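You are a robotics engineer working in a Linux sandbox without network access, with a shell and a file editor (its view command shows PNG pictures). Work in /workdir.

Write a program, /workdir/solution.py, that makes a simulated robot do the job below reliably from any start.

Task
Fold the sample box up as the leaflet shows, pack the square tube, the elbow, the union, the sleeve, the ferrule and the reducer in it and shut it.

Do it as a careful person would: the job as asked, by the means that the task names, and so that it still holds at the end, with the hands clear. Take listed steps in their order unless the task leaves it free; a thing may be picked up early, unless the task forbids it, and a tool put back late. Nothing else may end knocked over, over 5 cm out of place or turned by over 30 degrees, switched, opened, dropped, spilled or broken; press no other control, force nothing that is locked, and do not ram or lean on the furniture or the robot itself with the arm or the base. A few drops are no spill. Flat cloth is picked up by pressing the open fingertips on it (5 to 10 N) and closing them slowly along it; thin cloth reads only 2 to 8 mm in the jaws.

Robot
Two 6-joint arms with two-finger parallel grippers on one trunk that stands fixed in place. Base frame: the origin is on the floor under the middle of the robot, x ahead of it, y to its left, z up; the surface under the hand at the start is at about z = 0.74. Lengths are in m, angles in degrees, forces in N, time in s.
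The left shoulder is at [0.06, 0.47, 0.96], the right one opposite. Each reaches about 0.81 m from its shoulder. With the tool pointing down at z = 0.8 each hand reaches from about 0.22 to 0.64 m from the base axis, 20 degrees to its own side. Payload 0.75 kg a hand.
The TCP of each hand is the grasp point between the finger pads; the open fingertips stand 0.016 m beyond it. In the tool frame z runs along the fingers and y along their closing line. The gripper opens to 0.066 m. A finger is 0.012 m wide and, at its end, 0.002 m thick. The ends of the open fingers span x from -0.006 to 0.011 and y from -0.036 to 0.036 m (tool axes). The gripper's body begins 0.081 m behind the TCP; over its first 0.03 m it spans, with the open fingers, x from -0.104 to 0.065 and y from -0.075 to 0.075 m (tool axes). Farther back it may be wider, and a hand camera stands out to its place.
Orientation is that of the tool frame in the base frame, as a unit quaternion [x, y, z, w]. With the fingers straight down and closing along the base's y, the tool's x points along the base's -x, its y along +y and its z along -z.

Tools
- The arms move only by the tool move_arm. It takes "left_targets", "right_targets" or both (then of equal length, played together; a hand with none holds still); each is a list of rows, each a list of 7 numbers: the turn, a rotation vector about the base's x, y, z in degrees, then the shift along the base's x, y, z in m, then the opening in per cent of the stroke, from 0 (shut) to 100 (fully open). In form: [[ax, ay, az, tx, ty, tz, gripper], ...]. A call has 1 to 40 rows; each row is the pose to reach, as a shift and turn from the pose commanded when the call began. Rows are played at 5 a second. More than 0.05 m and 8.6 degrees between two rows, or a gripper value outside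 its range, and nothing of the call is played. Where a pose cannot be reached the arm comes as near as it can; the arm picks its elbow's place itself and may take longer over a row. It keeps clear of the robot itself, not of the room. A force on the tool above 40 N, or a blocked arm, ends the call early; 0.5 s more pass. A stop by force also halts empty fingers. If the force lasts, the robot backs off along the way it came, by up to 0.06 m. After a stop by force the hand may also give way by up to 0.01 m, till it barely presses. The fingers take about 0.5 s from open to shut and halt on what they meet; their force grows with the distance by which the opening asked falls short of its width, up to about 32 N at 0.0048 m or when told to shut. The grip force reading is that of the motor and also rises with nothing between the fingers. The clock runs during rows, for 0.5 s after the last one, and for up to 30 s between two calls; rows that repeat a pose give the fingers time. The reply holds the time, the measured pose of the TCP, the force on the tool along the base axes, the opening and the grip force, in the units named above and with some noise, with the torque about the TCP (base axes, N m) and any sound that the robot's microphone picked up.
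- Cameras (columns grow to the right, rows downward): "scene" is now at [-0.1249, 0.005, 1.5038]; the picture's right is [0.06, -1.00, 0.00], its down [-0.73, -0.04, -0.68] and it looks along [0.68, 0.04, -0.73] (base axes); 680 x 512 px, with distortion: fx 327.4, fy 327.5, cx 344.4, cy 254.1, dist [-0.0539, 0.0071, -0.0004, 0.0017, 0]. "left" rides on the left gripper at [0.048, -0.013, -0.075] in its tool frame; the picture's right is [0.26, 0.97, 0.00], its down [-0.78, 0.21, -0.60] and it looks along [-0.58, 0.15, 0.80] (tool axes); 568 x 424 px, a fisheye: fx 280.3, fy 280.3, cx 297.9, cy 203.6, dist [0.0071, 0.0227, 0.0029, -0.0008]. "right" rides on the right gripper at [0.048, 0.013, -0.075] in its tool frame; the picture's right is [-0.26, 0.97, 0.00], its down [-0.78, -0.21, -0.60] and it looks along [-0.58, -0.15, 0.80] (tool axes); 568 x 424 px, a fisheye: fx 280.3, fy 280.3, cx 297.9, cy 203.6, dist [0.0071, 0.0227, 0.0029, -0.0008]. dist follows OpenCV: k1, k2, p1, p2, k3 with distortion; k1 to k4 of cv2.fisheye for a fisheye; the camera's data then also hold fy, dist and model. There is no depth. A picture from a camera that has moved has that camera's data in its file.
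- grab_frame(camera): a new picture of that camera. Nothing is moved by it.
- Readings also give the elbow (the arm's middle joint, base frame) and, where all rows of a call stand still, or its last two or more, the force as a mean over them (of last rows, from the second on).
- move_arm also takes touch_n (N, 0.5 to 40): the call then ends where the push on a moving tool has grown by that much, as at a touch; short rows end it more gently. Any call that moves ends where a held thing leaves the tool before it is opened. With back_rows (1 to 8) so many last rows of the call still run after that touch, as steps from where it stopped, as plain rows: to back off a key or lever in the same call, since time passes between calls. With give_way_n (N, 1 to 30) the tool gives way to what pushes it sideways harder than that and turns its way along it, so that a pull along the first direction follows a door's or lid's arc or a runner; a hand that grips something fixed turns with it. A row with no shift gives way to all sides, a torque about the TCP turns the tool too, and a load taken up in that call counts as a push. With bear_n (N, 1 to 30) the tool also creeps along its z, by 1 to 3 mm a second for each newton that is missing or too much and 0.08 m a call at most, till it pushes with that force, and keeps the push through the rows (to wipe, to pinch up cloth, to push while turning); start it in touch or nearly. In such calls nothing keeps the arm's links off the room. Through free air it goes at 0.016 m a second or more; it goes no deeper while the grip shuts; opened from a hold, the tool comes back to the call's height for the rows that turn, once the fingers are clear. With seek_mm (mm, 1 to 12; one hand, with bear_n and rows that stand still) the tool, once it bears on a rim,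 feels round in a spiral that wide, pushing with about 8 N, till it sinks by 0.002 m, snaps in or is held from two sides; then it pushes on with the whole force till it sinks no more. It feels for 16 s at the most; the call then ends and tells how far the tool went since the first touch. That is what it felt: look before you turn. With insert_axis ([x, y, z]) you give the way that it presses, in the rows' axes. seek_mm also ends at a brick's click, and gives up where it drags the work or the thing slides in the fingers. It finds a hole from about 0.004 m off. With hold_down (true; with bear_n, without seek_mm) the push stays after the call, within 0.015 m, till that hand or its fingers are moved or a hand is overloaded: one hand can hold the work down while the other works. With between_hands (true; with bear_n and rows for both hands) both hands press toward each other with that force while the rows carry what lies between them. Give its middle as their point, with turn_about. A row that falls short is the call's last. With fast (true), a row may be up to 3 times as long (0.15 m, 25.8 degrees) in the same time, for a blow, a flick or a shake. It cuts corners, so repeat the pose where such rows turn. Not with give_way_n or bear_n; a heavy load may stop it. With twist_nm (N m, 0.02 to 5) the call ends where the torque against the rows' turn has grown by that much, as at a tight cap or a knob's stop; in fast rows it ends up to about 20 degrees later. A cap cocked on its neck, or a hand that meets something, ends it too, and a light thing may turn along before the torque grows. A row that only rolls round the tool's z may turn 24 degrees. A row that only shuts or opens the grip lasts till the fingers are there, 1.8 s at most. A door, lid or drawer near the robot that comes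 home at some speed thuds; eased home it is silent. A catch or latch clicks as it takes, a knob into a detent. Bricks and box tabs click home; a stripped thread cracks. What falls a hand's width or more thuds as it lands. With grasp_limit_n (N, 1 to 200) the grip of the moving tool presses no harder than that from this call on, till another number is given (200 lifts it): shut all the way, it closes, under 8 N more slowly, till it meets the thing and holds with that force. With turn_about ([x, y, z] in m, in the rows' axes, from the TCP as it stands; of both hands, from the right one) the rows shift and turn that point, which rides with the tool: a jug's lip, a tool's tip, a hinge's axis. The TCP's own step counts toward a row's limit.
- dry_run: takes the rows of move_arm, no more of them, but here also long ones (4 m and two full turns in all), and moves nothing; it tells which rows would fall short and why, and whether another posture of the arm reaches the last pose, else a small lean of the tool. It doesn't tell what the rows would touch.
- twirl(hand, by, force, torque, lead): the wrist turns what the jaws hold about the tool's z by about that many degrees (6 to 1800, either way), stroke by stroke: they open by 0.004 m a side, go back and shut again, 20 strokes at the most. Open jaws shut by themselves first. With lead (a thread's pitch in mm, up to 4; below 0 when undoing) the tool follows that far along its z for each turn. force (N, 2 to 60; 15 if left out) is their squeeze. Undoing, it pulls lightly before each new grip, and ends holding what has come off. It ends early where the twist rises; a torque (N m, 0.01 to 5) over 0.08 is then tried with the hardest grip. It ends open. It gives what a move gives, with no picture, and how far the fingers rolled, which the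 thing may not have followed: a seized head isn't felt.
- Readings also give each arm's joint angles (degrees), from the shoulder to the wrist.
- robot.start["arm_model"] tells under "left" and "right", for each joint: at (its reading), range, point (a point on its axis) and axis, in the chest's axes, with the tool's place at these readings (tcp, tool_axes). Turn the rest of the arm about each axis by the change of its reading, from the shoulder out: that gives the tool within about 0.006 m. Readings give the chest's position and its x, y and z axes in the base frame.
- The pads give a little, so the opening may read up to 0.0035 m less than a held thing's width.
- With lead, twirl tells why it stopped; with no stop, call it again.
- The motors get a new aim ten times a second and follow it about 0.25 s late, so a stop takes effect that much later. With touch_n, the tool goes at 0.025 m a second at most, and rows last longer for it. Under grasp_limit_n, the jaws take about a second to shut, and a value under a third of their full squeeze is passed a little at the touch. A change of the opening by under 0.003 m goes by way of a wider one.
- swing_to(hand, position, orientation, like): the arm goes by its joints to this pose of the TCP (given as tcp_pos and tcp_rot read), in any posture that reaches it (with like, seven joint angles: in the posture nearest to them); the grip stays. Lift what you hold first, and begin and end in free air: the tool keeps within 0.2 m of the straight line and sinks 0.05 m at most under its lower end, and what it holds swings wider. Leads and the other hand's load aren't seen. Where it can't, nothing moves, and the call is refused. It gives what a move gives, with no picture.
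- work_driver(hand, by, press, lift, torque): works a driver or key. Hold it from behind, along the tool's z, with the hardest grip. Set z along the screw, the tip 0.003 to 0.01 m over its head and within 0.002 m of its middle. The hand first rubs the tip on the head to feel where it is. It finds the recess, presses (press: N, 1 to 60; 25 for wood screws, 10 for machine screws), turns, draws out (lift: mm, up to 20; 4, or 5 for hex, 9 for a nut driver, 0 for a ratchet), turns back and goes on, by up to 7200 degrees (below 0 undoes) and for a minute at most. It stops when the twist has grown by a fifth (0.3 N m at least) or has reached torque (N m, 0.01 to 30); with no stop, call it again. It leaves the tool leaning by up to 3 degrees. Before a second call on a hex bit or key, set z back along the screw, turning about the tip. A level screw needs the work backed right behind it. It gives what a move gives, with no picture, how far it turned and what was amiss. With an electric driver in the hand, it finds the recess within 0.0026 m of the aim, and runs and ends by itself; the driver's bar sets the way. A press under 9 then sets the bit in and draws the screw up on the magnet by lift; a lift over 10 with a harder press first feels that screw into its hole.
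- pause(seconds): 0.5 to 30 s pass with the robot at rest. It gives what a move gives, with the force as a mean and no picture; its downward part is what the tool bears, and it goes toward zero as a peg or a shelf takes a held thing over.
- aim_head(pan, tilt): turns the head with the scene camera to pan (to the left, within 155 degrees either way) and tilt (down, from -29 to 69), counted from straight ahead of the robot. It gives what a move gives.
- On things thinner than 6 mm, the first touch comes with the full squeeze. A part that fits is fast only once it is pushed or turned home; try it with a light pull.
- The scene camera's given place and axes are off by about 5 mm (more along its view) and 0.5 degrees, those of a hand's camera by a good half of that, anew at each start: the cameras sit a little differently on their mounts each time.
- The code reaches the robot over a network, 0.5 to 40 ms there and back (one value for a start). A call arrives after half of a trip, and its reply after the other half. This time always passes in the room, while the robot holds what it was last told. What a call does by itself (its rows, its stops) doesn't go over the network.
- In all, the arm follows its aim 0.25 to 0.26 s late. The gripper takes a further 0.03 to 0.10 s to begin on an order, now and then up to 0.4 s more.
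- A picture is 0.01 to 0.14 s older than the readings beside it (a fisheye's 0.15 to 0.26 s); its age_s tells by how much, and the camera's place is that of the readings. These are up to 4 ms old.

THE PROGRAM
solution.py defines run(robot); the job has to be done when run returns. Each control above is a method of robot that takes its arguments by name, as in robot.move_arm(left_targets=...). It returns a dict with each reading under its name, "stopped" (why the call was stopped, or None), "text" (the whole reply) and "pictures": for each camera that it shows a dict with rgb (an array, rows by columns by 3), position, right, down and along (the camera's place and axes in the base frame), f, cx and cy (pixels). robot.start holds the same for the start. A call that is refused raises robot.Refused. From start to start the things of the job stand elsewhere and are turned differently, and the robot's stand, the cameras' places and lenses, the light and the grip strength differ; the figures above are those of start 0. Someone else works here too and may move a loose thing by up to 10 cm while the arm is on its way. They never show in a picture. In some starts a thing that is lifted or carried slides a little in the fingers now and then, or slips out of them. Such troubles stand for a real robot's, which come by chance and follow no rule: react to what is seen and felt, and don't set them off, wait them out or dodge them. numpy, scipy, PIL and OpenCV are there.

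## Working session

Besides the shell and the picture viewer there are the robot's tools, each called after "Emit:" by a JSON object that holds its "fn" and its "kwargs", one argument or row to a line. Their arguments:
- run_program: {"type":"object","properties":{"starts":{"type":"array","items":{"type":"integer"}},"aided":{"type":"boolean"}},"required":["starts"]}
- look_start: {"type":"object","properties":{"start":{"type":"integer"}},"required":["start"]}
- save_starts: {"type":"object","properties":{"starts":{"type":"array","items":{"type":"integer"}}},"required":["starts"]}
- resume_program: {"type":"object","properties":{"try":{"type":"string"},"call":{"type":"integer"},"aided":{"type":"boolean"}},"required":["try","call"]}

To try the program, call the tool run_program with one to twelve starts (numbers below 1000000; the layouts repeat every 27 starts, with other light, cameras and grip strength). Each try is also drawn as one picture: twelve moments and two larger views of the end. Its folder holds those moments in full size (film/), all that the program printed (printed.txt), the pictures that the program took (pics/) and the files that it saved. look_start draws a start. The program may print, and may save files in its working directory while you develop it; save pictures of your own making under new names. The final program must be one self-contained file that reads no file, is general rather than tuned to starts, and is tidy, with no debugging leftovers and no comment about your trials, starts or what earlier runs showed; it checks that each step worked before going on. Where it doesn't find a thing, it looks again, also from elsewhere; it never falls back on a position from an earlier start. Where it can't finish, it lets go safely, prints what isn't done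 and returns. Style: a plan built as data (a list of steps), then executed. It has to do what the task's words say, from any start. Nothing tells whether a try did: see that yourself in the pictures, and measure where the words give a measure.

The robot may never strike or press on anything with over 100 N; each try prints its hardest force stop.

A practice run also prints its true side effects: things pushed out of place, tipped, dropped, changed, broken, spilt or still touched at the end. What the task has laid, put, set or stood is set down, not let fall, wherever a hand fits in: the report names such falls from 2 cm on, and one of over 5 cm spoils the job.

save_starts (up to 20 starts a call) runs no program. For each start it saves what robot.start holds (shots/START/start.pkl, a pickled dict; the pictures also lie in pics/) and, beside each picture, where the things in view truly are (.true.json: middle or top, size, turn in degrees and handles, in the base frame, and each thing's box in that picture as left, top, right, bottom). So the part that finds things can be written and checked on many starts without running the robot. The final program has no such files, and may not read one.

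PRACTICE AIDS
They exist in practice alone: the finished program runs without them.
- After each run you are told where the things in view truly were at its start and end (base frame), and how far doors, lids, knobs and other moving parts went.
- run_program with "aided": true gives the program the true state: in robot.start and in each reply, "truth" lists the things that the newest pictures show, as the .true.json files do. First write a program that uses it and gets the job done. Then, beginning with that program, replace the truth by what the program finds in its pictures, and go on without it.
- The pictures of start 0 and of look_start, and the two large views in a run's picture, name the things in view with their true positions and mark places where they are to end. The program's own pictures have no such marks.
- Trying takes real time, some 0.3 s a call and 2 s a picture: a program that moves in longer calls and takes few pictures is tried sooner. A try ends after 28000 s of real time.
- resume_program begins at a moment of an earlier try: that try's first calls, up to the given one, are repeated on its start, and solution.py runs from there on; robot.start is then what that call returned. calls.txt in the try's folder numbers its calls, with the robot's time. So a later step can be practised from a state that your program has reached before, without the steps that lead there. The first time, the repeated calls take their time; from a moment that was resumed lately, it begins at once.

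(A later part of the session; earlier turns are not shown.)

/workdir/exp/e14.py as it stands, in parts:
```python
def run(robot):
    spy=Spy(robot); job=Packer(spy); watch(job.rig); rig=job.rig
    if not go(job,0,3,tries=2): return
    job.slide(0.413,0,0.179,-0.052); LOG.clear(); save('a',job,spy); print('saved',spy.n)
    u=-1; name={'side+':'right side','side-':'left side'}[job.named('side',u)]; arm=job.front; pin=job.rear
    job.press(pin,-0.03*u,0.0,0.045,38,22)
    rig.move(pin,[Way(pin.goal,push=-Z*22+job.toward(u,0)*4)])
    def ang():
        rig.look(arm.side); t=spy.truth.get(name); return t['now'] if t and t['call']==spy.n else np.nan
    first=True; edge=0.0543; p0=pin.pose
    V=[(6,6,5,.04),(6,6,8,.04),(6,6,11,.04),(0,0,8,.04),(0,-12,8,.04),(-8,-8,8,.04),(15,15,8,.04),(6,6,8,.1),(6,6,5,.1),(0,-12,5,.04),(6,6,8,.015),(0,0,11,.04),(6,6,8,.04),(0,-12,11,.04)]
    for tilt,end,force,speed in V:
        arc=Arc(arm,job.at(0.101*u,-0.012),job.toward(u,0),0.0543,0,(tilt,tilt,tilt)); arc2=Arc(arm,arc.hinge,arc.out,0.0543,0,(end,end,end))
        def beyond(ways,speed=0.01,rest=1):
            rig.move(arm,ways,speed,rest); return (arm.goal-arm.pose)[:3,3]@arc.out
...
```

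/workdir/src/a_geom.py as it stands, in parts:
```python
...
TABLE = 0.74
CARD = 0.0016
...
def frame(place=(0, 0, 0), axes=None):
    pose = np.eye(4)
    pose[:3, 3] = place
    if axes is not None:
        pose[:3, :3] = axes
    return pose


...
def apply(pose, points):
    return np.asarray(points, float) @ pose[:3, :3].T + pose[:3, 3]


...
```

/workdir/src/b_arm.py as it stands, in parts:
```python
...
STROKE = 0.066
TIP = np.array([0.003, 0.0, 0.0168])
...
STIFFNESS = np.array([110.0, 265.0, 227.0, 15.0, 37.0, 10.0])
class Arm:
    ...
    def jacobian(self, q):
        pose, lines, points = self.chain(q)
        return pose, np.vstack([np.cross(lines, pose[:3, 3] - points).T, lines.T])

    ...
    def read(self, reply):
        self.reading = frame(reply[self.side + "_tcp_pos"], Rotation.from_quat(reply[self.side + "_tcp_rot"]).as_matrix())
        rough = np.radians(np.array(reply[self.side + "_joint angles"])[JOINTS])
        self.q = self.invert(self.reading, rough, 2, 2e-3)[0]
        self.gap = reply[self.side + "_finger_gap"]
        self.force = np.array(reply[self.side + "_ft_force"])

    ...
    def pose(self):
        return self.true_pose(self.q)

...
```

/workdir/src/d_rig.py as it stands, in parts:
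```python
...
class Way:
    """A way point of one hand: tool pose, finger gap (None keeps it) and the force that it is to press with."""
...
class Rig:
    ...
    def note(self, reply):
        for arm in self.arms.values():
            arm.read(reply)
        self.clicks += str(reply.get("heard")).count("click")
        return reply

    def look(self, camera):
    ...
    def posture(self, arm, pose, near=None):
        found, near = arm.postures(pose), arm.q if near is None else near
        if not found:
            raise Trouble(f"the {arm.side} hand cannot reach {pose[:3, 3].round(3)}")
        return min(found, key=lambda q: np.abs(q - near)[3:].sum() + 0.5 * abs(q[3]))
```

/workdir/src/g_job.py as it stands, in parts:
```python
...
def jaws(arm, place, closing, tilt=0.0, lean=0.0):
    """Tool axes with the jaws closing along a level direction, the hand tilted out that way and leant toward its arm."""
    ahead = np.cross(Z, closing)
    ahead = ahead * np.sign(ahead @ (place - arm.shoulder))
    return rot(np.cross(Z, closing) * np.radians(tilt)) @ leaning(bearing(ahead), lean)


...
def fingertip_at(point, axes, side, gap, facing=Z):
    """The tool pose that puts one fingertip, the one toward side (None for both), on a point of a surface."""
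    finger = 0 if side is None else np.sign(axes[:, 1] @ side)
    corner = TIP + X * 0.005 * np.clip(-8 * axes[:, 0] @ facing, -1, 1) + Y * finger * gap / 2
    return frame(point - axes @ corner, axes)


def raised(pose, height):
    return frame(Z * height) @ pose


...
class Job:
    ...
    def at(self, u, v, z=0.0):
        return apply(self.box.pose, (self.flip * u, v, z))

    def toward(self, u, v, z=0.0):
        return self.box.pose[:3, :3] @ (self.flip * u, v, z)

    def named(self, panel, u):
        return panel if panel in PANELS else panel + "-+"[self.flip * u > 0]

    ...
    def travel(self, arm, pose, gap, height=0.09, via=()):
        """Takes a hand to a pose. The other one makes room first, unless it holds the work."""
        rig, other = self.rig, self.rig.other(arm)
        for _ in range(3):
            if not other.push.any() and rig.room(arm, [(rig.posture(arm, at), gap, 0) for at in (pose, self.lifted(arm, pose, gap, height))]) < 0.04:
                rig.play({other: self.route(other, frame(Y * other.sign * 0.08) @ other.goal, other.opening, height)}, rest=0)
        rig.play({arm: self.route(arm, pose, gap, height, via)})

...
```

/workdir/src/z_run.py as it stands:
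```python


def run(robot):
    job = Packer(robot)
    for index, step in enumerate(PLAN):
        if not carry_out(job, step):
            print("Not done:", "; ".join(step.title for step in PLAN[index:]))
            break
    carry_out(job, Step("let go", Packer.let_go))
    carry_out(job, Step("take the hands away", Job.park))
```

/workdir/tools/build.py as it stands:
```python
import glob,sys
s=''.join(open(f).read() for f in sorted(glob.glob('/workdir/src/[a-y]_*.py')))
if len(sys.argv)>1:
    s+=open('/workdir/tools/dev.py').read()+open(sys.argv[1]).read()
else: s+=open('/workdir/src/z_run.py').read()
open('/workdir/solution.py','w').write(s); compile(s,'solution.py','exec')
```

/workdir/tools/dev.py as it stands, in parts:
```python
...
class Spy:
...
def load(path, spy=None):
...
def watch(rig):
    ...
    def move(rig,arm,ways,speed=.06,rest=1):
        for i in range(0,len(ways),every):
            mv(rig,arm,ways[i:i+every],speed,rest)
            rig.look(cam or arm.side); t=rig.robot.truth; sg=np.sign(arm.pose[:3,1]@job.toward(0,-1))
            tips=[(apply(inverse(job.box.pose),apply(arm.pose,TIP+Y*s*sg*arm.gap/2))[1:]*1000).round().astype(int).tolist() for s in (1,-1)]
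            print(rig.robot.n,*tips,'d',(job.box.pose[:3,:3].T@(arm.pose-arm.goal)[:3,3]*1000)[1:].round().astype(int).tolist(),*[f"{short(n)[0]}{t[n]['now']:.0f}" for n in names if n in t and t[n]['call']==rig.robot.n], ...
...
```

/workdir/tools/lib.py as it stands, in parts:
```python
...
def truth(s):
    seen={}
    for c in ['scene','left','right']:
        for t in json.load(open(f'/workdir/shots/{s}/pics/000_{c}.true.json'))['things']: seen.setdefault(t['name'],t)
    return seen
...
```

Emit:
{"fn": "run_program", "kwargs": {
  "starts": [12,2,7],
  "aided": true
}}

```text
start 12: the program ran to its end; ended at 133 s after 78 calls; force stops 1, the hardest at 40 N; side effects: none; picture: runs/065_start12/film.png
truly, at the start (base frame, m): sample box middle [0.409, 0.037, 0.741], turned -180.0 degrees; square tube middle [0.642, 0.426, 0.75], turned 44.0 degrees; sample box inside top [0.409, 0.036, 0.742], turned -180.0 degrees; elbow middle [0.422, 0.386, 0.752], turned -74.0 degrees; union middle [0.674, 0.343, 0.755], turned -92.0 degrees; sleeve middle [0.631, -0.371, 0.75], turned 3.0 degrees; ferrule middle [0.408, -0.326, 0.751], turned -142.0 degrees; reducer middle [0.309, -0.344, 0.755], turned -159.0 degrees; sample box inner wall middle [0.408, 0.198, 0.741], turned to -0.0 degrees (shut 90.0, open 0.0); sample box wall top middle [0.408, 0.169, 0.741], turned to -0.0 degrees (shut 90.0, open 0.0); sample box front wall middle [0.408, 0.139, 0.741], turned to -0.0 degrees (shut 90.0, open 0.0); sample box right lid wing middle [0.292, -0.167, 0.741], turned to 0.0 degrees (shut 90.0, open 0.0); sample box right front ear middle [0.281, 0.138, 0.741], turned to -0.0 degrees (shut 90.0, open 0.0); sample box right back ear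 middle [0.282, -0.064, 0.741], turned to 0.0 degrees (shut 90.0, open 0.0); sample box lid middle [0.41, -0.162, 0.741], turned to 0.0 degrees (shut 90.0, open 0.0); sample box back wall middle [0.41, -0.064, 0.741], turned to -0.0 degrees (shut 90.0, open 0.0)
truly, at the end (base frame, m): sample box middle [0.472, -0.012, 0.741], turned 180.0 degrees; square tube middle [0.642, 0.426, 0.75], turned 44.0 degrees; sample box inside top [0.472, -0.013, 0.742], turned 180.0 degrees; elbow middle [0.422, 0.386, 0.752], turned -74.0 degrees; union middle [0.674, 0.343, 0.755], turned -92.0 degrees; sleeve middle [0.631, -0.371, 0.75], turned 3.0 degrees; ferrule middle [0.446, -0.396, 0.751], turned -170.0 degrees; reducer middle [0.347, -0.415, 0.755], turned 170.0 degrees; sample box right side middle [0.344, -0.012, 0.741], turned to 0.1 degrees (shut 90.0, open 0.0); sample box right front ear middle [0.344, 0.09, 0.741], turned to 0.5 degrees (shut 90.0, open 0.0); sample box left side middle [0.6, -0.013, 0.741], turned to 0.4 degrees (shut 90.0, open 0.0); sample box back wall middle [0.471, -0.114, 0.741], turned to -0.0 degrees (shut 90.0, open 0.0); sample box front wall middle [0.472, 0.09, 0.741], turned to 0.5 degrees (shut 90.0, open 0.0); sample box right back ear middle [0.344, -0.113, 0.741], turned to 0.5 degrees (shut 90.0, open 0.0); sample box wall top middle [0.472, 0.119, 0.741], turned to -0.2 degrees (shut 90.0, open 0.0); sample box left back ear middle [0.599, -0.114, 0.741], turned to 0.5 degrees (shut 90.0, open 0.0)
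truly, parts that move: sample box inner wall turns from 90 (shut) to 0 (open) degrees: -0 at the start, -0 to 0.1 on the way, 0.1 at the end; sample box wall top turns from 90 (shut) to 0 (open) degrees: -0 at the start, -0.2 to -0 on the way, -0.2 at the end; sample box front wall turns from 90 (shut) to 0 (open) degrees: -0 at the start, -0 to 0.5 on the way, 0.5 at the end; sample box right lid wing turns from 90 (shut) to 0 (open) degrees: 0 at the start, 0 to 0.2 on the way, 0.2 at the end; sample box right front ear turns from 90 (shut) to 0 (open) degrees: -0 at the start, -0 to 0.5 on the way, 0.5 at the end; sample box right back ear turns from 90 (shut) to 0 (open) degrees: 0 at the start, 0 to 0.5 on the way, 0.5 at the end; sample box lid turns from 90 (shut) to 0 (open) degrees: 0 at the start, 0 to 0 on the way, 0 at the end; sample box back wall turns from 90 (shut) to 0 (open) degrees: -0 at the start, -0 to 0.1 on the way, -0 at the end
0 27 
1 29 <29 squ 0.84 e8 elb 1.19 e5 uni 1.08 e7 sle 1.17 e6 fer 1.14 e3 red 1.33 e4>
2 47 (31 red 1.05 d3 e2) gap 40.9 gap 40.9 (38 red 1.48 d2 e3) (40 fer 0.99 d3 e2) gap 24.1 gap 24.1 (47 fer 1.06 d3 e2)
DONE t 86.1
saved 54
room 0.026777019486197606
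(6, 6, 5, 0.04) edge 58 a0 0.1 b 22 z 18 [0.6 0.6] pin 1.1 [0.467, -0.008] -179.0 [ 1.7 -3.2 -6.4]
(6, 6, 8, 0.04) edge 58 a0 0.6 b 0 z 12 [13.3 14.6] pin -0.1 [0.468, -0.01] -179.0 [-16.6  -1.9  -5.1]
  [78 move_arm] stopped in row 7 (right hand): the force on the tool passed its limit at 40 N 
stopped in row 7 (right hand): the force on the tool passed its limit at 40 N (the readings are from after the stop); the commanded pose is now the measured one

start 2: the program crashed; ended at 112 s after 56 calls; force stops 1, the hardest at 40 N; side effects: sample box is still touched; picture: runs/065_start2/film.png
truly, at the start (base frame, m): sample box middle [0.426, 0.021, 0.741], turned 173.0 degrees; square tube middle [0.651, 0.369, 0.75], turned -138.0 degrees; sample box inside top [0.426, 0.02, 0.742], turned 173.0 degrees; elbow middle [0.546, 0.326, 0.752], turned -113.0 degrees; union middle [0.682, 0.211, 0.755], turned 12.0 degrees; sleeve middle [0.641, -0.43, 0.75], turned -112.0 degrees; ferrule middle [0.501, -0.42, 0.751], turned 22.0 degrees; reducer middle [0.627, -0.342, 0.755], turned -126.0 degrees; sample box lid flap middle [0.391, -0.27, 0.741], turned to 0.0 degrees (shut 90.0, open 0.0); sample box lid middle [0.402, -0.177, 0.741], turned to -0.0 degrees (shut 90.0, open 0.0); sample box left lid wing middle [0.519, -0.195, 0.741], turned to 0.0 degrees (shut 90.0, open 0.0); sample box back wall middle [0.414, -0.079, 0.741], turned to -0.0 degrees (shut 90.0, open 0.0); sample box right lid wing middle [0.284, -0.166, 0.741], turned to 0.0 degrees (shut 90.0, open 0.0); sample box left back ear middle [0.541, -0.094, 0.741], turned to 0.0 degrees (shut 90.0, open 0.0); sample box right side middle [0.299, 0.037, 0.741], turned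 to -0.0 degrees (shut 90.0, open 0.0); sample box right front ear middle [0.311, 0.138, 0.741], turned to -0.0 degrees (shut 90.0, open 0.0)
truly, at the end (base frame, m): sample box middle [0.469, 0.002, 0.741], turned 179.0 degrees; square tube middle [0.651, 0.369, 0.75], turned -138.0 degrees; sample box inside top [0.469, 0.001, 0.742], turned 179.0 degrees; elbow middle [0.545, 0.35, 0.752], turned -44.0 degrees; union middle [0.682, 0.211, 0.755], turned 12.0 degrees; sleeve middle [0.641, -0.43, 0.75], turned -112.0 degrees; ferrule middle [0.501, -0.42, 0.751], turned 22.0 degrees; reducer middle [0.575, -0.515, 0.755], turned -140.0 degrees; sample box left side middle [0.597, 0.0, 0.741], turned to 0.2 degrees (shut 90.0, open 0.0); sample box back wall middle [0.468, -0.1, 0.741], turned to 0.0 degrees (shut 90.0, open 0.0); sample box front wall middle [0.471, 0.104, 0.741], turned to 0.1 degrees (shut 90.0, open 0.0); sample box wall top middle [0.471, 0.133, 0.741], turned to -0.1 degrees (shut 90.0, open 0.0); sample box left back ear middle [0.596, -0.101, 0.741], turned to 0.3 degrees (shut 90.0, open 0.0); sample box left front ear middle [0.598, 0.101, 0.741], turned to 0.1 degrees (shut 90.0, open 0.0); sample box right side middle [0.341, 0.004, 0.741], turned to 0.1 degrees (shut 90.0, open 0.0); sample box inner wall middle [0.472, 0.162, 0.741], turned to 0.1 degrees (shut 90.0, open 0.0)
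truly, parts that move: sample box lid flap turns from 90 (shut) to 0 (open) degrees: 0 at the start, 0 to 0.1 on the way, 0.1 at the end; sample box lid turns from 90 (shut) to 0 (open) degrees: -0 at the start, -0 to -0 on the way, 0 at the end; sample box left lid wing turns from 90 (shut) to 0 (open) degrees: 0 at the start, 0 to 0.1 on the way, 0.1 at the end; sample box back wall turns from 90 (shut) to 0 (open) degrees: -0 at the start, -0 to -0 on the way, 0 at the end; sample box right lid wing turns from 90 (shut) to 0 (open) degrees: 0 at the start, 0 to 0.2 on the way, 0.2 at the end; sample box left back ear turns from 90 (shut) to 0 (open) degrees: 0 at the start, 0 to 0.3 on the way, 0.3 at the end; sample box right side turns from 90 (shut) to 0 (open) degrees: -0 at the start, -0 to 0.1 on the way, 0.1 at the end; sample box right front ear turns from 90 (shut) to 0 (open) degrees: -0 at the start, -0 to -0 on the way, 0 at the end
0 27 
1 29 <29 squ 0.87 e14 elb 1.17 e15 uni 1.00 e11/9 sle 1.11 e5 fer 1.13 e6 red 1.50 e7>
2 47 (31 red 1.43 d1 e8) gap 40.5 gap 40.5 (38 red 1.56 d1 e8) (40 elb 1.55 d1 e14) gap 23.0 gap 23.0 (47 elb 1.38 d3 e13)
DONE t 91.8
saved 54
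  [56 move_arm] stopped in row 5 (right hand): the force on the tool passed its limit at 40 N 
Traceback (most recent call last):
  File "solution.py", line 1918, in run
    job.press(pin,-0.03*u,0.0,0.045,38,22)
    ~~~~~~~~~^^^^^^^^^^^^^^^^^^^^^^^^^^^^^
  File "solution.py", line 1200, in press
    self.rig.move(arm, [Way(pose), Way(pose, push=-Z * force)], 0.03)
    ~~~~~~~~~~~~~^^^^^^^^^^^^^^^^^^^^^^^^^^^^^^^^^^^^^^^^^^^^^^^^^^^^
  File "solution.py", line 684, in move
    self.play({arm: self.trace(arm, ways, speed)}, rest)
    ~~~~~~~~~^^^^^^^^^^^^^^^^^^^^^^^^^^^^^^^^^^^^^^^^^^^
  File "solution.py", line 1831, in checked
    return play(self,tracks,rest,**k)
  File "solution.py", line 652, in play
    orders = orders[self.send(orders):]
                    ~~~~~~~~~^^^^^^^^
  File "solution.py", line 680, in send
    raise Halted(stop if reply["stopped"] else "a pose was out of reach")
<run_path>.Halted: stopped in row 5 (right hand): the force on the tool passed its limit at 40 N (the readings are from after the stop); the commanded pose is now the measured one

start 7: the program ran to its end; ended at 154 s after 87 calls; force stops 1, the hardest at 40 N; side effects: none; picture: runs/065_start7/film.png
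truly, at the start (base frame, m): sample box middle [0.442, 0.01, 0.741], turned 180.0 degrees; square tube middle [0.298, 0.448, 0.75], turned -30.0 degrees; sample box inside top [0.442, 0.009, 0.742], turned 180.0 degrees; elbow middle [0.475, 0.386, 0.752], turned -103.0 degrees; union middle [0.596, 0.264, 0.755], turned 92.0 degrees; sleeve middle [0.518, -0.3, 0.752], turned 121.0 degrees; ferrule middle [0.389, -0.353, 0.751], turned -144.0 degrees; reducer middle [0.466, -0.507, 0.755], turned -48.0 degrees; sample box lid middle [0.441, -0.19, 0.741], turned to 0.0 degrees (shut 90.0, open 0.0); sample box right lid wing middle [0.323, -0.193, 0.741], turned to -0.0 degrees (shut 90.0, open 0.0); sample box back wall middle [0.442, -0.092, 0.741], turned to -0.0 degrees (shut 90.0, open 0.0); sample box right back ear middle [0.314, -0.091, 0.741], turned to -0.0 degrees (shut 90.0, open 0.0); sample box lid flap middle [0.441, -0.284, 0.741], turned to -0.0 degrees (shut 90.0, open 0.0); sample box right front ear middle [0.315, 0.112, 0.741], turned to -0.0 degrees (shut 90.0, open 0.0); sample box left lid wing middle [0.56, -0.194, 0.741], turned to 0.0 degrees (shut 90.0, open 0.0); sample box right side middle [0.314, 0.01, 0.741], turned to -0.0 degrees (shut 90.0, open 0.0)
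truly, at the end (base frame, m): sample box middle [0.418, -0.005, 0.741], turned 179.0 degrees; square tube middle [0.298, 0.448, 0.75], turned -30.0 degrees; sample box inside top [0.418, -0.007, 0.742], turned 179.0 degrees; elbow middle [0.475, 0.386, 0.752], turned -103.0 degrees; union middle [0.575, 0.356, 0.755], turned 0.0 degrees; sleeve middle [0.525, -0.385, 0.75], turned 104.0 degrees; ferrule middle [0.388, -0.387, 0.751], turned -161.0 degrees; reducer middle [0.466, -0.507, 0.755], turned -48.0 degrees; sample box right side middle [0.29, -0.004, 0.741], turned to 0.0 degrees (shut 90.0, open 0.0); sample box right front ear middle [0.291, 0.097, 0.741], turned to 0.5 degrees (shut 90.0, open 0.0); sample box left side middle [0.546, -0.007, 0.741], turned to 0.5 degrees (shut 90.0, open 0.0); sample box back wall middle [0.417, -0.107, 0.741], turned to 0.0 degrees (shut 90.0, open 0.0); sample box front wall middle [0.419, 0.096, 0.741], turned to 0.5 degrees (shut 90.0, open 0.0); sample box right back ear middle [0.289, -0.105, 0.741], turned to 0.7 degrees (shut 90.0, open 0.0); sample box wall top middle [0.419, 0.126, 0.741], turned to -0.2 degrees (shut 90.0, open 0.0); sample box left back ear middle [0.544, -0.108, 0.742], turned to 0.7 degrees (shut 90.0, open 0.0)
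truly, parts that move: sample box lid turns from 90 (shut) to 0 (open) degrees: 0 at the start, 0 to 0 on the way, 0 at the end; sample box right lid wing turns from 90 (shut) to 0 (open) degrees: -0 at the start, -0 to 0.1 on the way, 0.1 at the end; sample box back wall turns from 90 (shut) to 0 (open) degrees: -0 at the start, -0 to 0.1 on the way, 0 at the end; sample box right back ear turns from 90 (shut) to 0 (open) degrees: -0 at the start, -0 to 0.7 on the way, 0.7 at the end; sample box lid flap turns from 90 (shut) to 0 (open) degrees: -0 at the start, -0.2 to 0.4 on the way, 0.4 at the end; sample box right front ear turns from 90 (shut) to 0 (open) degrees: -0 at the start, -0 to 0.5 on the way, 0.5 at the end; sample box left lid wing turns from 90 (shut) to 0 (open) degrees: 0 at the start, 0 to 0.1 on the way, 0.1 at the end; sample box right side turns from 90 (shut) to 0 (open) degrees: -0 at the start, -0 to 14.1 on the way, 0 at the end
0 27 
1 29 <29 squ 0.75 e5 elb 1.07 e6 uni 0.95 e7 sle 0.98 e5 fer 1.15 e7 red 1.50 e7>
2 56 (31 fer 1.23 d4 e9) gap 23.8 gap 23.8 (38 fer 1.31 d4 e10) (40 sle 1.14 d5 e10) gap 31.2 gap 31.2 (47 sle 1.28 d4 e12) (49 uni 1.48 d3 e4) gap 31.7 gap 31.7 (56 uni 1.62 d5 e4)
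DONE t 106.5
saved 63
room 0.0259730699829659
(6, 6, 5, 0.04) edge 58 a0 0.1 b -0 z 14 [14.1  0.1] pin 0.9 [0.411, -0.002] -179.0 [-0.9 -0.9 -4.7]
(6, 6, 8, 0.04) edge 59 a0 0.0 b -0 z 13 [12.4 13.6] pin 0.4 [0.412, -0.003] -179.0 [-17.8   0.9  -4.6]
  [87 move_arm] stopped in row 8 (right hand): the force on the tool passed its limit at 40 N 
stopped in row 8 (right hand): the force on the tool passed its limit at 40 N (the readings are from after the stop); the commanded pose is now the measured one
```

```bash
cd /workdir; sed -i 's/0.045,38,22)/0.045,38,15)/; s/push=-Z\*22+job.toward(u,0)\*4)\])/push=-Z*15+job.toward(u,0)*3)]); print(pin.force)/' exp/e14.py
sed -i 's/^    V=.*/    V=[(6,6,8,.04),(6,6,6.5,.04),(6,6,10,.04),(0,0,8,.04),(0,-12,8,.04),(-8,-8,8,.04),(15,15,8,.04),(6,6,8,.1),(0,-12,5,.04),(6,6,8,.015),(6,6,8,.04),(0,0,5,.04),(15,15,5,.04),(6,6,8,.04)]/; s/,B\[.centre.\]\[:2\],B\[.yaw.\],arm.force)/,B["centre"][0],B["yaw"],arm.force[0],round(np.linalg.norm(pin.force)))/' exp/e14.py; python3 tools/build.py exp/e14.py
```

```text
(no output)
```

Emit:
{"fn": "run_program", "kwargs": {
  "starts": [12,2,7],
  "aided": true
}}

```text
start 12: the program ran to its end; ended at 134 s after 78 calls; force stops 1, the hardest at 40 N; side effects: sample box is still touched; picture: runs/066_start12/film.png
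truly, at the start (base frame, m): sample box middle [0.409, 0.037, 0.741], turned -180.0 degrees; square tube middle [0.642, 0.426, 0.75], turned 44.0 degrees; sample box inside top [0.409, 0.036, 0.742], turned -180.0 degrees; elbow middle [0.422, 0.386, 0.752], turned -74.0 degrees; union middle [0.674, 0.343, 0.755], turned -92.0 degrees; sleeve middle [0.631, -0.371, 0.75], turned 3.0 degrees; ferrule middle [0.408, -0.326, 0.751], turned -142.0 degrees; reducer middle [0.309, -0.344, 0.755], turned -159.0 degrees; sample box inner wall middle [0.408, 0.198, 0.741], turned to -0.0 degrees (shut 90.0, open 0.0); sample box wall top middle [0.408, 0.169, 0.741], turned to -0.0 degrees (shut 90.0, open 0.0); sample box front wall middle [0.408, 0.139, 0.741], turned to -0.0 degrees (shut 90.0, open 0.0); sample box right lid wing middle [0.292, -0.167, 0.741], turned to 0.0 degrees (shut 90.0, open 0.0); sample box right front ear middle [0.281, 0.138, 0.741], turned to -0.0 degrees (shut 90.0, open 0.0); sample box right back ear middle [0.282, -0.064, 0.741], turned to 0.0 degrees (shut 90.0, open 0.0); sample box lid middle [0.41, -0.162, 0.741], turned to 0.0 degrees (shut 90.0, open 0.0); sample box back wall middle [0.41, -0.064, 0.741], turned to -0.0 degrees (shut 90.0, open 0.0)
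truly, at the end (base frame, m): sample box middle [0.477, -0.01, 0.741], turned 179.0 degrees; square tube middle [0.642, 0.426, 0.75], turned 44.0 degrees; sample box inside top [0.477, -0.011, 0.742], turned 179.0 degrees; elbow middle [0.422, 0.386, 0.752], turned -74.0 degrees; union middle [0.674, 0.343, 0.755], turned -92.0 degrees; sleeve middle [0.631, -0.371, 0.75], turned 3.0 degrees; ferrule middle [0.445, -0.396, 0.751], turned -169.0 degrees; reducer middle [0.347, -0.416, 0.755], turned 171.0 degrees; sample box right side middle [0.349, -0.008, 0.741], turned to 0.0 degrees (shut 90.0, open 0.0); sample box right front ear middle [0.351, 0.094, 0.741], turned to 0.5 degrees (shut 90.0, open 0.0); sample box back wall middle [0.475, -0.111, 0.741], turned to 0.0 degrees (shut 90.0, open 0.0); sample box left side middle [0.605, -0.012, 0.741], turned to 0.4 degrees (shut 90.0, open 0.0); sample box front wall middle [0.479, 0.092, 0.741], turned to 0.4 degrees (shut 90.0, open 0.0); sample box right back ear middle [0.348, -0.109, 0.741], turned to 0.6 degrees (shut 90.0, open 0.0); sample box wall top middle [0.479, 0.121, 0.741], turned to -0.2 degrees (shut 90.0, open 0.0); sample box left back ear middle [0.603, -0.113, 0.741], turned to 0.6 degrees (shut 90.0, open 0.0)
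truly, parts that move: sample box inner wall turns from 90 (shut) to 0 (open) degrees: -0 at the start, -0 to 0.1 on the way, 0.1 at the end; sample box wall top turns from 90 (shut) to 0 (open) degrees: -0 at the start, -0.2 to -0 on the way, -0.2 at the end; sample box front wall turns from 90 (shut) to 0 (open) degrees: -0 at the start, -0 to 0.6 on the way, 0.4 at the end; sample box right lid wing turns from 90 (shut) to 0 (open) degrees: 0 at the start, 0 to 0.1 on the way, 0.1 at the end; sample box right front ear turns from 90 (shut) to 0 (open) degrees: -0 at the start, -0 to 0.5 on the way, 0.5 at the end; sample box right back ear turns from 90 (shut) to 0 (open) degrees: 0 at the start, 0 to 0.6 on the way, 0.6 at the end; sample box lid turns from 90 (shut) to 0 (open) degrees: 0 at the start, 0 to 0 on the way, 0 at the end; sample box back wall turns from 90 (shut) to 0 (open) degrees: -0 at the start, -0 to 0.1 on the way, 0 at the end
0 27 
1 29 <29 squ 0.82 e8 elb 1.20 e5 uni 0.99 e7 sle 1.17 e5 fer 1.13 e3 red 1.34 e4>
2 47 (31 red 1.08 d4 e1) gap 40.9 gap 40.9 (38 red 1.49 d1 e2) (40 fer 0.98 d3 e2) gap 24.0 gap 23.9 (47 fer 1.06 d3 e3)
DONE t 86.0
saved 54
[18.7 16.2 18.3]
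room 0.02634971419939309
(6, 6, 8, 0.04) edge 52 a0 0.0 b 33 z 18 [0.8 0.8] pin -1.5 0.471 180.0 -0.4 22
(6, 6, 6.5, 0.04) edge 51 a0 0.7 b 0 z 9 [10.8 12.4] pin -2.4 0.472 180.0 -8.6 23
  [78 move_arm] stopped in row 8 (right hand): the force on the tool passed its limit at 40 N 
stopped in row 8 (right hand): the force on the tool passed its limit at 40 N (the readings are from after the stop); the commanded pose is now the measured one

start 2: the program ran to its end; ended at 120 s after 60 calls; force stops 1, the hardest at 40 N; side effects: sample box is still touched; picture: runs/066_start2/film.png
truly, at the start (base frame, m): sample box middle [0.426, 0.021, 0.741], turned 173.0 degrees; square tube middle [0.651, 0.369, 0.75], turned -138.0 degrees; sample box inside top [0.426, 0.02, 0.742], turned 173.0 degrees; elbow middle [0.546, 0.326, 0.752], turned -113.0 degrees; union middle [0.682, 0.211, 0.755], turned 12.0 degrees; sleeve middle [0.641, -0.43, 0.75], turned -112.0 degrees; ferrule middle [0.501, -0.42, 0.751], turned 22.0 degrees; reducer middle [0.627, -0.342, 0.755], turned -126.0 degrees; sample box lid flap middle [0.391, -0.27, 0.741], turned to 0.0 degrees (shut 90.0, open 0.0); sample box lid middle [0.402, -0.177, 0.741], turned to -0.0 degrees (shut 90.0, open 0.0); sample box left lid wing middle [0.519, -0.195, 0.741], turned to 0.0 degrees (shut 90.0, open 0.0); sample box back wall middle [0.414, -0.079, 0.741], turned to -0.0 degrees (shut 90.0, open 0.0); sample box right lid wing middle [0.284, -0.166, 0.741], turned to 0.0 degrees (shut 90.0, open 0.0); sample box left back ear middle [0.541, -0.094, 0.741], turned to 0.0 degrees (shut 90.0, open 0.0); sample box right side middle [0.299, 0.037, 0.741], turned to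 -0.0 degrees (shut 90.0, open 0.0); sample box right front ear middle [0.311, 0.138, 0.741], turned to -0.0 degrees (shut 90.0, open 0.0)
truly, at the end (base frame, m): sample box middle [0.472, -0.001, 0.741], turned 178.0 degrees; square tube middle [0.651, 0.369, 0.75], turned -138.0 degrees; sample box inside top [0.472, -0.002, 0.742], turned 178.0 degrees; elbow middle [0.545, 0.35, 0.752], turned -47.0 degrees; union middle [0.682, 0.211, 0.755], turned 12.0 degrees; sleeve middle [0.641, -0.43, 0.75], turned -112.0 degrees; ferrule middle [0.501, -0.42, 0.751], turned 22.0 degrees; reducer middle [0.577, -0.516, 0.755], turned -141.0 degrees; sample box right side middle [0.344, 0.002, 0.741], turned to 0.0 degrees (shut 90.0, open 0.0); sample box right front ear middle [0.347, 0.104, 0.741], turned to 0.4 degrees (shut 90.0, open 0.0); sample box left side middle [0.6, -0.004, 0.741], turned to 0.3 degrees (shut 90.0, open 0.0); sample box back wall middle [0.469, -0.103, 0.741], turned to 0.0 degrees (shut 90.0, open 0.0); sample box front wall middle [0.474, 0.101, 0.741], turned to 0.4 degrees (shut 90.0, open 0.0); sample box right back ear middle [0.341, -0.099, 0.741], turned to 0.4 degrees (shut 90.0, open 0.0); sample box wall top middle [0.475, 0.13, 0.741], turned to -0.2 degrees (shut 90.0, open 0.0); sample box left back ear middle [0.597, -0.105, 0.741], turned to 0.4 degrees (shut 90.0, open 0.0)
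truly, parts that move: sample box lid flap turns from 90 (shut) to 0 (open) degrees: 0 at the start, 0 to 0.1 on the way, 0.1 at the end; sample box lid turns from 90 (shut) to 0 (open) degrees: -0 at the start, -0 to -0 on the way, 0 at the end; sample box left lid wing turns from 90 (shut) to 0 (open) degrees: 0 at the start, 0 to 0.2 on the way, 0.2 at the end; sample box back wall turns from 90 (shut) to 0 (open) degrees: -0 at the start, -0 to 0.1 on the way, 0 at the end; sample box right lid wing turns from 90 (shut) to 0 (open) degrees: 0 at the start, 0 to 0.1 on the way, 0.1 at the end; sample box left back ear turns from 90 (shut) to 0 (open) degrees: 0 at the start, 0 to 0.4 on the way, 0.4 at the end; sample box right side turns from 90 (shut) to 0 (open) degrees: -0 at the start, -0 to 0.1 on the way, 0 at the end; sample box right front ear turns from 90 (shut) to 0 (open) degrees: -0 at the start, -0 to 0.4 on the way, 0.4 at the end
0 27 
1 29 <29 squ 0.89 e13 elb 1.15 e15 uni 1.03 e12 sle 1.11 e5 fer 1.08 e5 red 1.48 e7>
2 47 (31 red 1.45 d1 e8) gap 40.6 gap 40.6 (38 red 1.56 d1 e7) (40 elb 1.56 d2 e13) gap 23.6 gap 23.6 (47 elb 1.37 d3 e9)
DONE t 92.3
saved 54
[ 8.1  6.3 19.8]
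room 0.0259304771629735
  [60 move_arm] stopped in row 7 (right hand): the force on the tool passed its limit at 40 N 
stopped in row 7 (right hand): the force on the tool passed its limit at 40 N (the readings are from after the stop); the commanded pose is now the measured one

start 7: the program ran to its end; ended at 134 s after 72 calls; force stops 1, the hardest at 40 N; side effects: none; picture: runs/066_start7/film.png
truly, at the start (base frame, m): sample box middle [0.442, 0.01, 0.741], turned 180.0 degrees; square tube middle [0.298, 0.448, 0.75], turned -30.0 degrees; sample box inside top [0.442, 0.009, 0.742], turned 180.0 degrees; elbow middle [0.475, 0.386, 0.752], turned -103.0 degrees; union middle [0.596, 0.264, 0.755], turned 92.0 degrees; sleeve middle [0.518, -0.3, 0.752], turned 121.0 degrees; ferrule middle [0.389, -0.353, 0.751], turned -144.0 degrees; reducer middle [0.466, -0.507, 0.755], turned -48.0 degrees; sample box lid middle [0.441, -0.19, 0.741], turned to 0.0 degrees (shut 90.0, open 0.0); sample box right lid wing middle [0.323, -0.193, 0.741], turned to -0.0 degrees (shut 90.0, open 0.0); sample box back wall middle [0.442, -0.092, 0.741], turned to -0.0 degrees (shut 90.0, open 0.0); sample box right back ear middle [0.314, -0.091, 0.741], turned to -0.0 degrees (shut 90.0, open 0.0); sample box lid flap middle [0.441, -0.284, 0.741], turned to -0.0 degrees (shut 90.0, open 0.0); sample box right front ear middle [0.315, 0.112, 0.741], turned to -0.0 degrees (shut 90.0, open 0.0); sample box left lid wing middle [0.56, -0.194, 0.741], turned to 0.0 degrees (shut 90.0, open 0.0); sample box right side middle [0.314, 0.01, 0.741], turned to -0.0 degrees (shut 90.0, open 0.0)
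truly, at the end (base frame, m): sample box middle [0.419, -0.002, 0.741], turned 180.0 degrees; square tube middle [0.298, 0.448, 0.75], turned -30.0 degrees; sample box inside top [0.419, -0.003, 0.742], turned 180.0 degrees; elbow middle [0.475, 0.386, 0.752], turned -103.0 degrees; union middle [0.582, 0.353, 0.755], turned -2.0 degrees; sleeve middle [0.529, -0.384, 0.75], turned 109.0 degrees; ferrule middle [0.387, -0.386, 0.751], turned -161.0 degrees; reducer middle [0.466, -0.507, 0.755], turned -48.0 degrees; sample box right side middle [0.291, -0.002, 0.742], turned to 1.3 degrees (shut 90.0, open 0.0); sample box right front ear middle [0.291, 0.1, 0.742], turned to 0.4 degrees (shut 90.0, open 0.0); sample box left side middle [0.547, -0.002, 0.741], turned to 0.4 degrees (shut 90.0, open 0.0); sample box back wall middle [0.419, -0.103, 0.741], turned to 0.0 degrees (shut 90.0, open 0.0); sample box front wall middle [0.419, 0.1, 0.741], turned to 0.4 degrees (shut 90.0, open 0.0); sample box right back ear middle [0.291, -0.103, 0.742], turned to 0.5 degrees (shut 90.0, open 0.0); sample box wall top middle [0.419, 0.129, 0.741], turned to -0.1 degrees (shut 90.0, open 0.0); sample box left back ear middle [0.547, -0.103, 0.741], turned to 0.5 degrees (shut 90.0, open 0.0)
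truly, parts that move: sample box lid turns from 90 (shut) to 0 (open) degrees: 0 at the start, 0 to 0 on the way, 0 at the end; sample box right lid wing turns from 90 (shut) to 0 (open) degrees: -0 at the start, -0 to 0.1 on the way, 0.1 at the end; sample box back wall turns from 90 (shut) to 0 (open) degrees: -0 at the start, -0 to 0.1 on the way, 0 at the end; sample box right back ear turns from 90 (shut) to 0 (open) degrees: -0 at the start, -0 to 0.5 on the way, 0.5 at the end; sample box lid flap turns from 90 (shut) to 0 (open) degrees: -0 at the start, -0.2 to 0.2 on the way, 0.2 at the end; sample box right front ear turns from 90 (shut) to 0 (open) degrees: -0 at the start, -0 to 0.4 on the way, 0.4 at the end; sample box left lid wing turns from 90 (shut) to 0 (open) degrees: 0 at the start, 0 to 0.1 on the way, 0.1 at the end; sample box right side turns from 90 (shut) to 0 (open) degrees: -0 at the start, -0 to 1.3 on the way, 1.3 at the end
0 27 
1 29 <29 squ 0.75 e5 elb 1.07 e6 uni 0.94 e6 sle 0.99 e5 fer 1.16 e7 red 1.50 e7>
2 56 (31 fer 1.19 d5 e10) gap 23.7 gap 23.7 (38 fer 1.32 d4 e10) (40 sle 1.13 d5 e10) gap 31.4 gap 31.4 (47 sle 1.24 d3 e11) (49 uni 1.44 d1 e6) gap 32.1 gap 32.1 (56 uni 1.60 d2 e5)
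DONE t 105.1
saved 63
[ 7.1  5.5 20.2]
room 0.025799943779571115
  [72 move_arm] stopped in row 3 (right hand): the force on the tool passed its limit at 40 N 
stopped in row 3 (right hand): the force on the tool passed its limit at 40 N (the readings are from after the stop); the commanded pose is now the measured one
```

```bash
cd /workdir; tail -5 runs/066_start2/calls.txt | cut -c1-300; cat > /tmp/p.py <<'EOF'
exec(open('/workdir/tools/lib.py').read()); exec(open('/workdir/tools/dev.py').read())
np.set_printoptions(precision=2,suppress=True,linewidth=200)
for r in ('066_start2','066_start7','066_start12'):
  job=load(f'/workdir/runs/{r}/a.pkl'); a=job.rear
  for lean in (10,20,30,38,45):
    place=job.at(0.03,0,CARD/2); pose=fingertip_at(place,jaws(a,place,job.toward(1,0),0,lean),None,.045)
    q=job.rig.posture(a,pose); J=a.jacobian(q)[1]
    A=np.linalg.inv(J.T)[:3]
    C=J[:3]/STIFFNESS@J[:3].T
    print(r,lean,np.degrees(q).round(),'N per Nm',np.linalg.norm(A,axis=0).round(1),'compl mm/N',(C*1000)[np.triu_indices(3)])
EOF
python3 /tmp/p.py
```

```text
56 112.8 s move_arm
57 113.7 s move_arm
58 116.8 s move_arm
59 118.2 s move_arm
60 120.1 s move_armTraceback (most recent call last):
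  File "/tmp/p.py", line 7, in <module>
    q=job.rig.posture(a,pose); J=a.jacobian(q)[1]
  File "/workdir/src/d_rig.py", line 138, in posture
    raise Trouble(f"the {arm.side} hand cannot reach {pose[:3, 3].round(3)}")
Trouble: the right hand cannot reach [0.51 0.   0.76]
```

View /workdir/runs/066_start2/film.png

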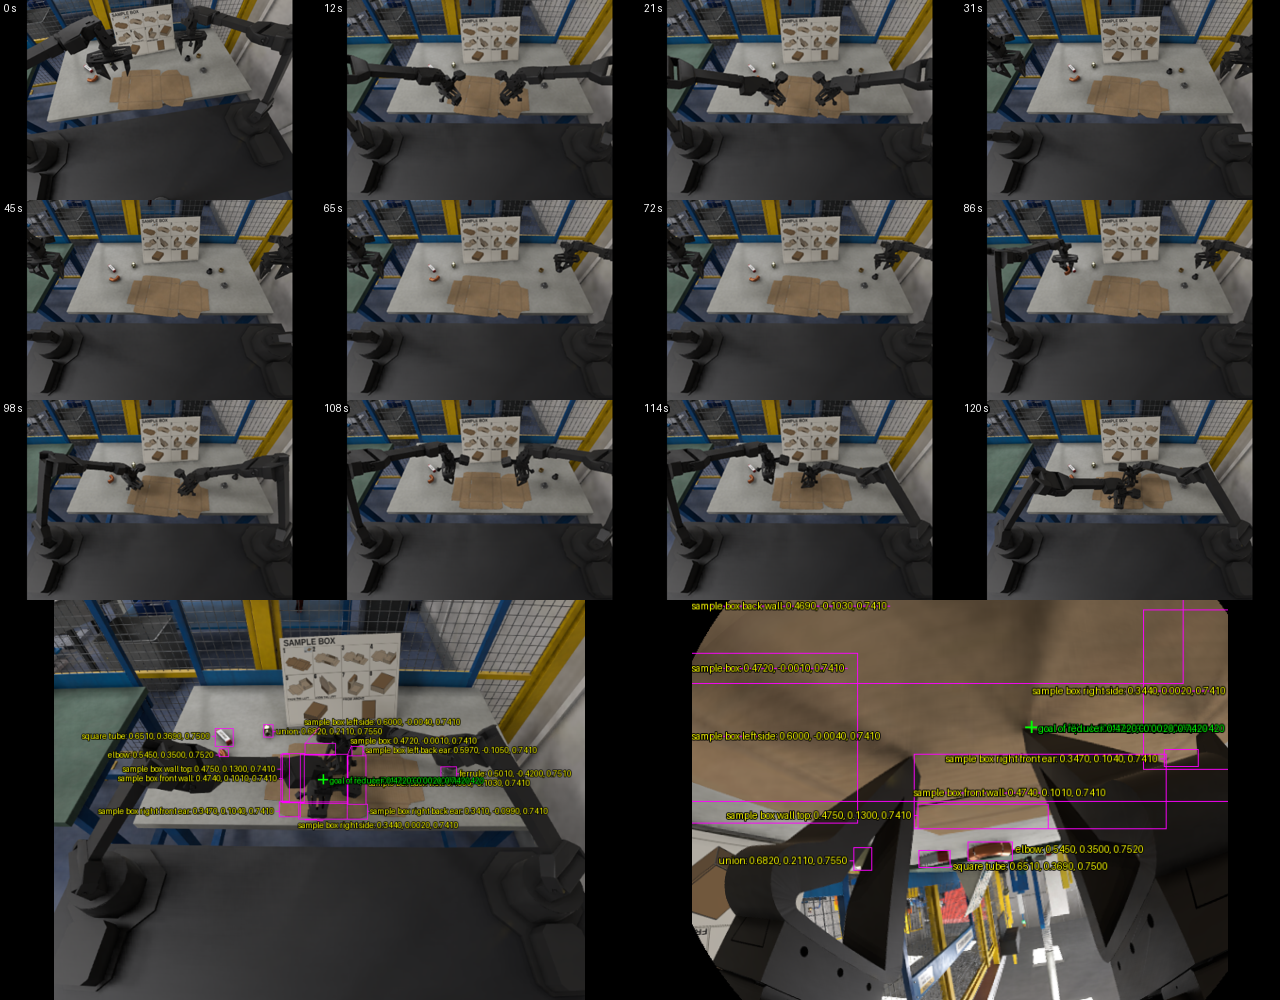

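```bash
cd /workdir; sed -i 's/for lean in (10,20,30,38,45)/for lean in (30,38,45)/' /tmp/p.py; python3 /tmp/p.py; ls runs/066_start2/pics | tail -5; python3 - <<'EOF'
import pickle
d=pickle.load(open('/workdir/shots/2/start.pkl','rb')); print(d['text'][:1500])
EOF
```

```text
066_start2 30 [ 41.  64.  46.  27.  53. -63.] N per Nm [ 1.7  5.7 10.9  2.1  5.2  3.8] compl mm/N [ 3.54 -1.85  0.58  3.14  1.25  2.44]
066_start2 38 [ 39.  62.  55.  41.  46. -76.] N per Nm [1.8 4.7 8.8 3.1 3.8 4.7] compl mm/N [ 3.45 -1.67  0.69  2.8   1.23  2.54]
066_start2 45 [ 37.  61.  60.  54.  43. -89.] N per Nm [1.8 4.3 7.9 3.8 2.9 5.4] compl mm/N [ 3.44 -1.6   0.74  2.56  1.18  2.62]
066_start7 30 [ 44.  53.  68.  36.  41. -71.] N per Nm [1.9 3.9 7.  2.8 3.4 4.2] compl mm/N [ 3.46 -1.4   0.66  2.45  1.14  2.22]
066_start7 38 [ 42.  52.  74.  53.  36. -88.] N per Nm [1.9 3.7 6.4 4.1 2.6 5.4] compl mm/N [ 3.45 -1.38  0.71  2.19  1.06  2.26]
066_start7 45 [  40.   52.   78.   69.   35. -104.] N per Nm [2.  3.6 6.  4.8 1.9 5.9] compl mm/N [ 3.42 -1.42  0.69  2.08  1.03  2.32]
066_start12 30 [ 39.  63.  48.  31.  54. -66.] N per Nm [ 1.7  5.5 10.5  2.2  4.8  4. ] compl mm/N [ 3.45 -1.81  0.54  3.13  1.29  2.49]
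066_start12 38 [ 37.  61.  56.  45.  48. -79.] N per Nm [1.8 4.7 8.7 3.1 3.6 4.8] compl mm/N [ 3.38 -1.65  0.66  2.81  1.25  2.61]
066_start12 45 [ 35.  60.  61.  58.  45. -92.] N per Nm [1.8 4.3 7.9 3.7 2.7 5.3] compl mm/N [ 3.37 -1.59  0.73  2.59  1.19  2.71]
062_scene.png
063_left.json
063_left.png
064_right.json
064_right.png
time: 0.0
left_tcp_pos: [0.2735, 0.0976, 1.0558]
left_tcp_rot: [0.0, 1.0, 0.006, -0.003]
left_ft_force: [0.1, 0.7, -1.0]
left_ft_torque: [-0.09, -0.03, 0.0]
left_finger_gap: 0.0656
left_finger_force: 0.0
left_joint angles: [60.2, 14.5, 0.0, 71.7, -0.1, 94.6, 60.1]
left_elbow: [0.1247, 0.3544, 1.2384]
right_tcp_pos: [0.4411, -0.2525, 0.9758]
right_tcp_rot: [-0.001, 1.0, -0.003, -0.005]
right_ft_force: [-0.8, 0.5, 0.3]
right_ft_torque: [0.0, -0.03, 0.01]
right_finger_gap: 0.0662
right_finger_force: 0.0
right_joint angles: [29.7, 17.3, 0.0, 82.9, 0.0, 80.5, 29.5]
right_elbow: [0.1889, -0.3981, 1.228]
chest position: [-0.0, 0.0002, 0.9599]
chest axes: [[1.0, 0.0, 0.0], [0.0, 1.0, 0.0], [0.0, 0.0, 1.0]]
head pan, tilt: [-10.5, 57.7]
```

```bash
cd /workdir; cat > exp/e15.py <<'EOF'

def run(robot):
    spy=Spy(robot); job=load('/workdir/runs/066_start12/a.pkl',spy); rig=job.rig; watch(rig)
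    u=-1; name={'side+':'right side','side-':'left side'}[job.named('side',u)]; arm=job.front
    W=0.0543; out=job.toward(u,0); hinge=job.at(0.101*u,-0.04); hinge[2]=TABLE
    def ang():
        rig.look(arm.side); t=spy.truth.get(name); return t['now'] if t and t['call']==spy.n else np.nan
    def span(theta,d,up=0.0,down=0.0,off=0.0):
        o=np.array([W*np.cos(np.radians(theta))+off,W*np.sin(np.radians(theta))]); i=np.array([-d+off,CARD+up]); a=i-o
        gap=min(np.linalg.norm(a),STROKE); axes=jaws(arm,hinge,out,np.degrees(np.arctan2(a[1],-a[0])))
        return Way(fingertip_at(hinge+out*o[0]+Z*o[1],axes,out,gap),gap,-Z*down)
    def state(): 
        t=np.degrees(np.arcsin(arm.pose[:3,1]@Z*np.sign(arm.pose[:3,1]@-out)))
        return f'[{ang():.1f} t{t:.1f} g{arm.gap*1000:.1f} F{arm.force.round().astype(int).tolist()}]'
    first=True
    for F,speed,d1,d2 in ((12,.02,.004,.002),(16,.02,.004,.002),(16,.04,.004,.002),(8,.02,.004,.002),(12,.02,.005,.005),(12,.01,.004,.002)):
        above=raised(span(0,0.0117,0.005,0,0.01).pose,0.01)
        if first: job.travel(arm,above,STROKE); first=False
        s=''
        rig.move(arm,[Way(above,STROKE),span(0,.0117,.005,3,0.01),span(0,.0117,.005,3,-0.005)],0.03)
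        tip=apply(arm.pose,TIP+Y*np.sign(arm.pose[:3,1]@out)*STROKE/2); shift=(tip-hinge)@out-W; hinge=hinge+out*shift
        rig.move(arm,[span(0,.0117,.005,F)],0.03); s+=f'shift {shift*1000:.0f} '+state()
        rig.move(arm,[span(0,.008,0,F),span(5,d1,0,F),span(17,d2,0,F)],speed,2); s+=state()
        rig.note(spy.pause(seconds=1.5)); s+=state()
        B=spy.truth['sample box']; print((F,speed,d1,d2),s,B['centre'][:2],B['yaw'])
        rig.move(arm,[Way(arm.goal),Way(frame(out*0.004+Z*.003)@arm.goal,STROKE),Way(above)],0.05,rest=0)
EOF
python3 tools/build.py exp/e15.py
```

```text
(no output)
```

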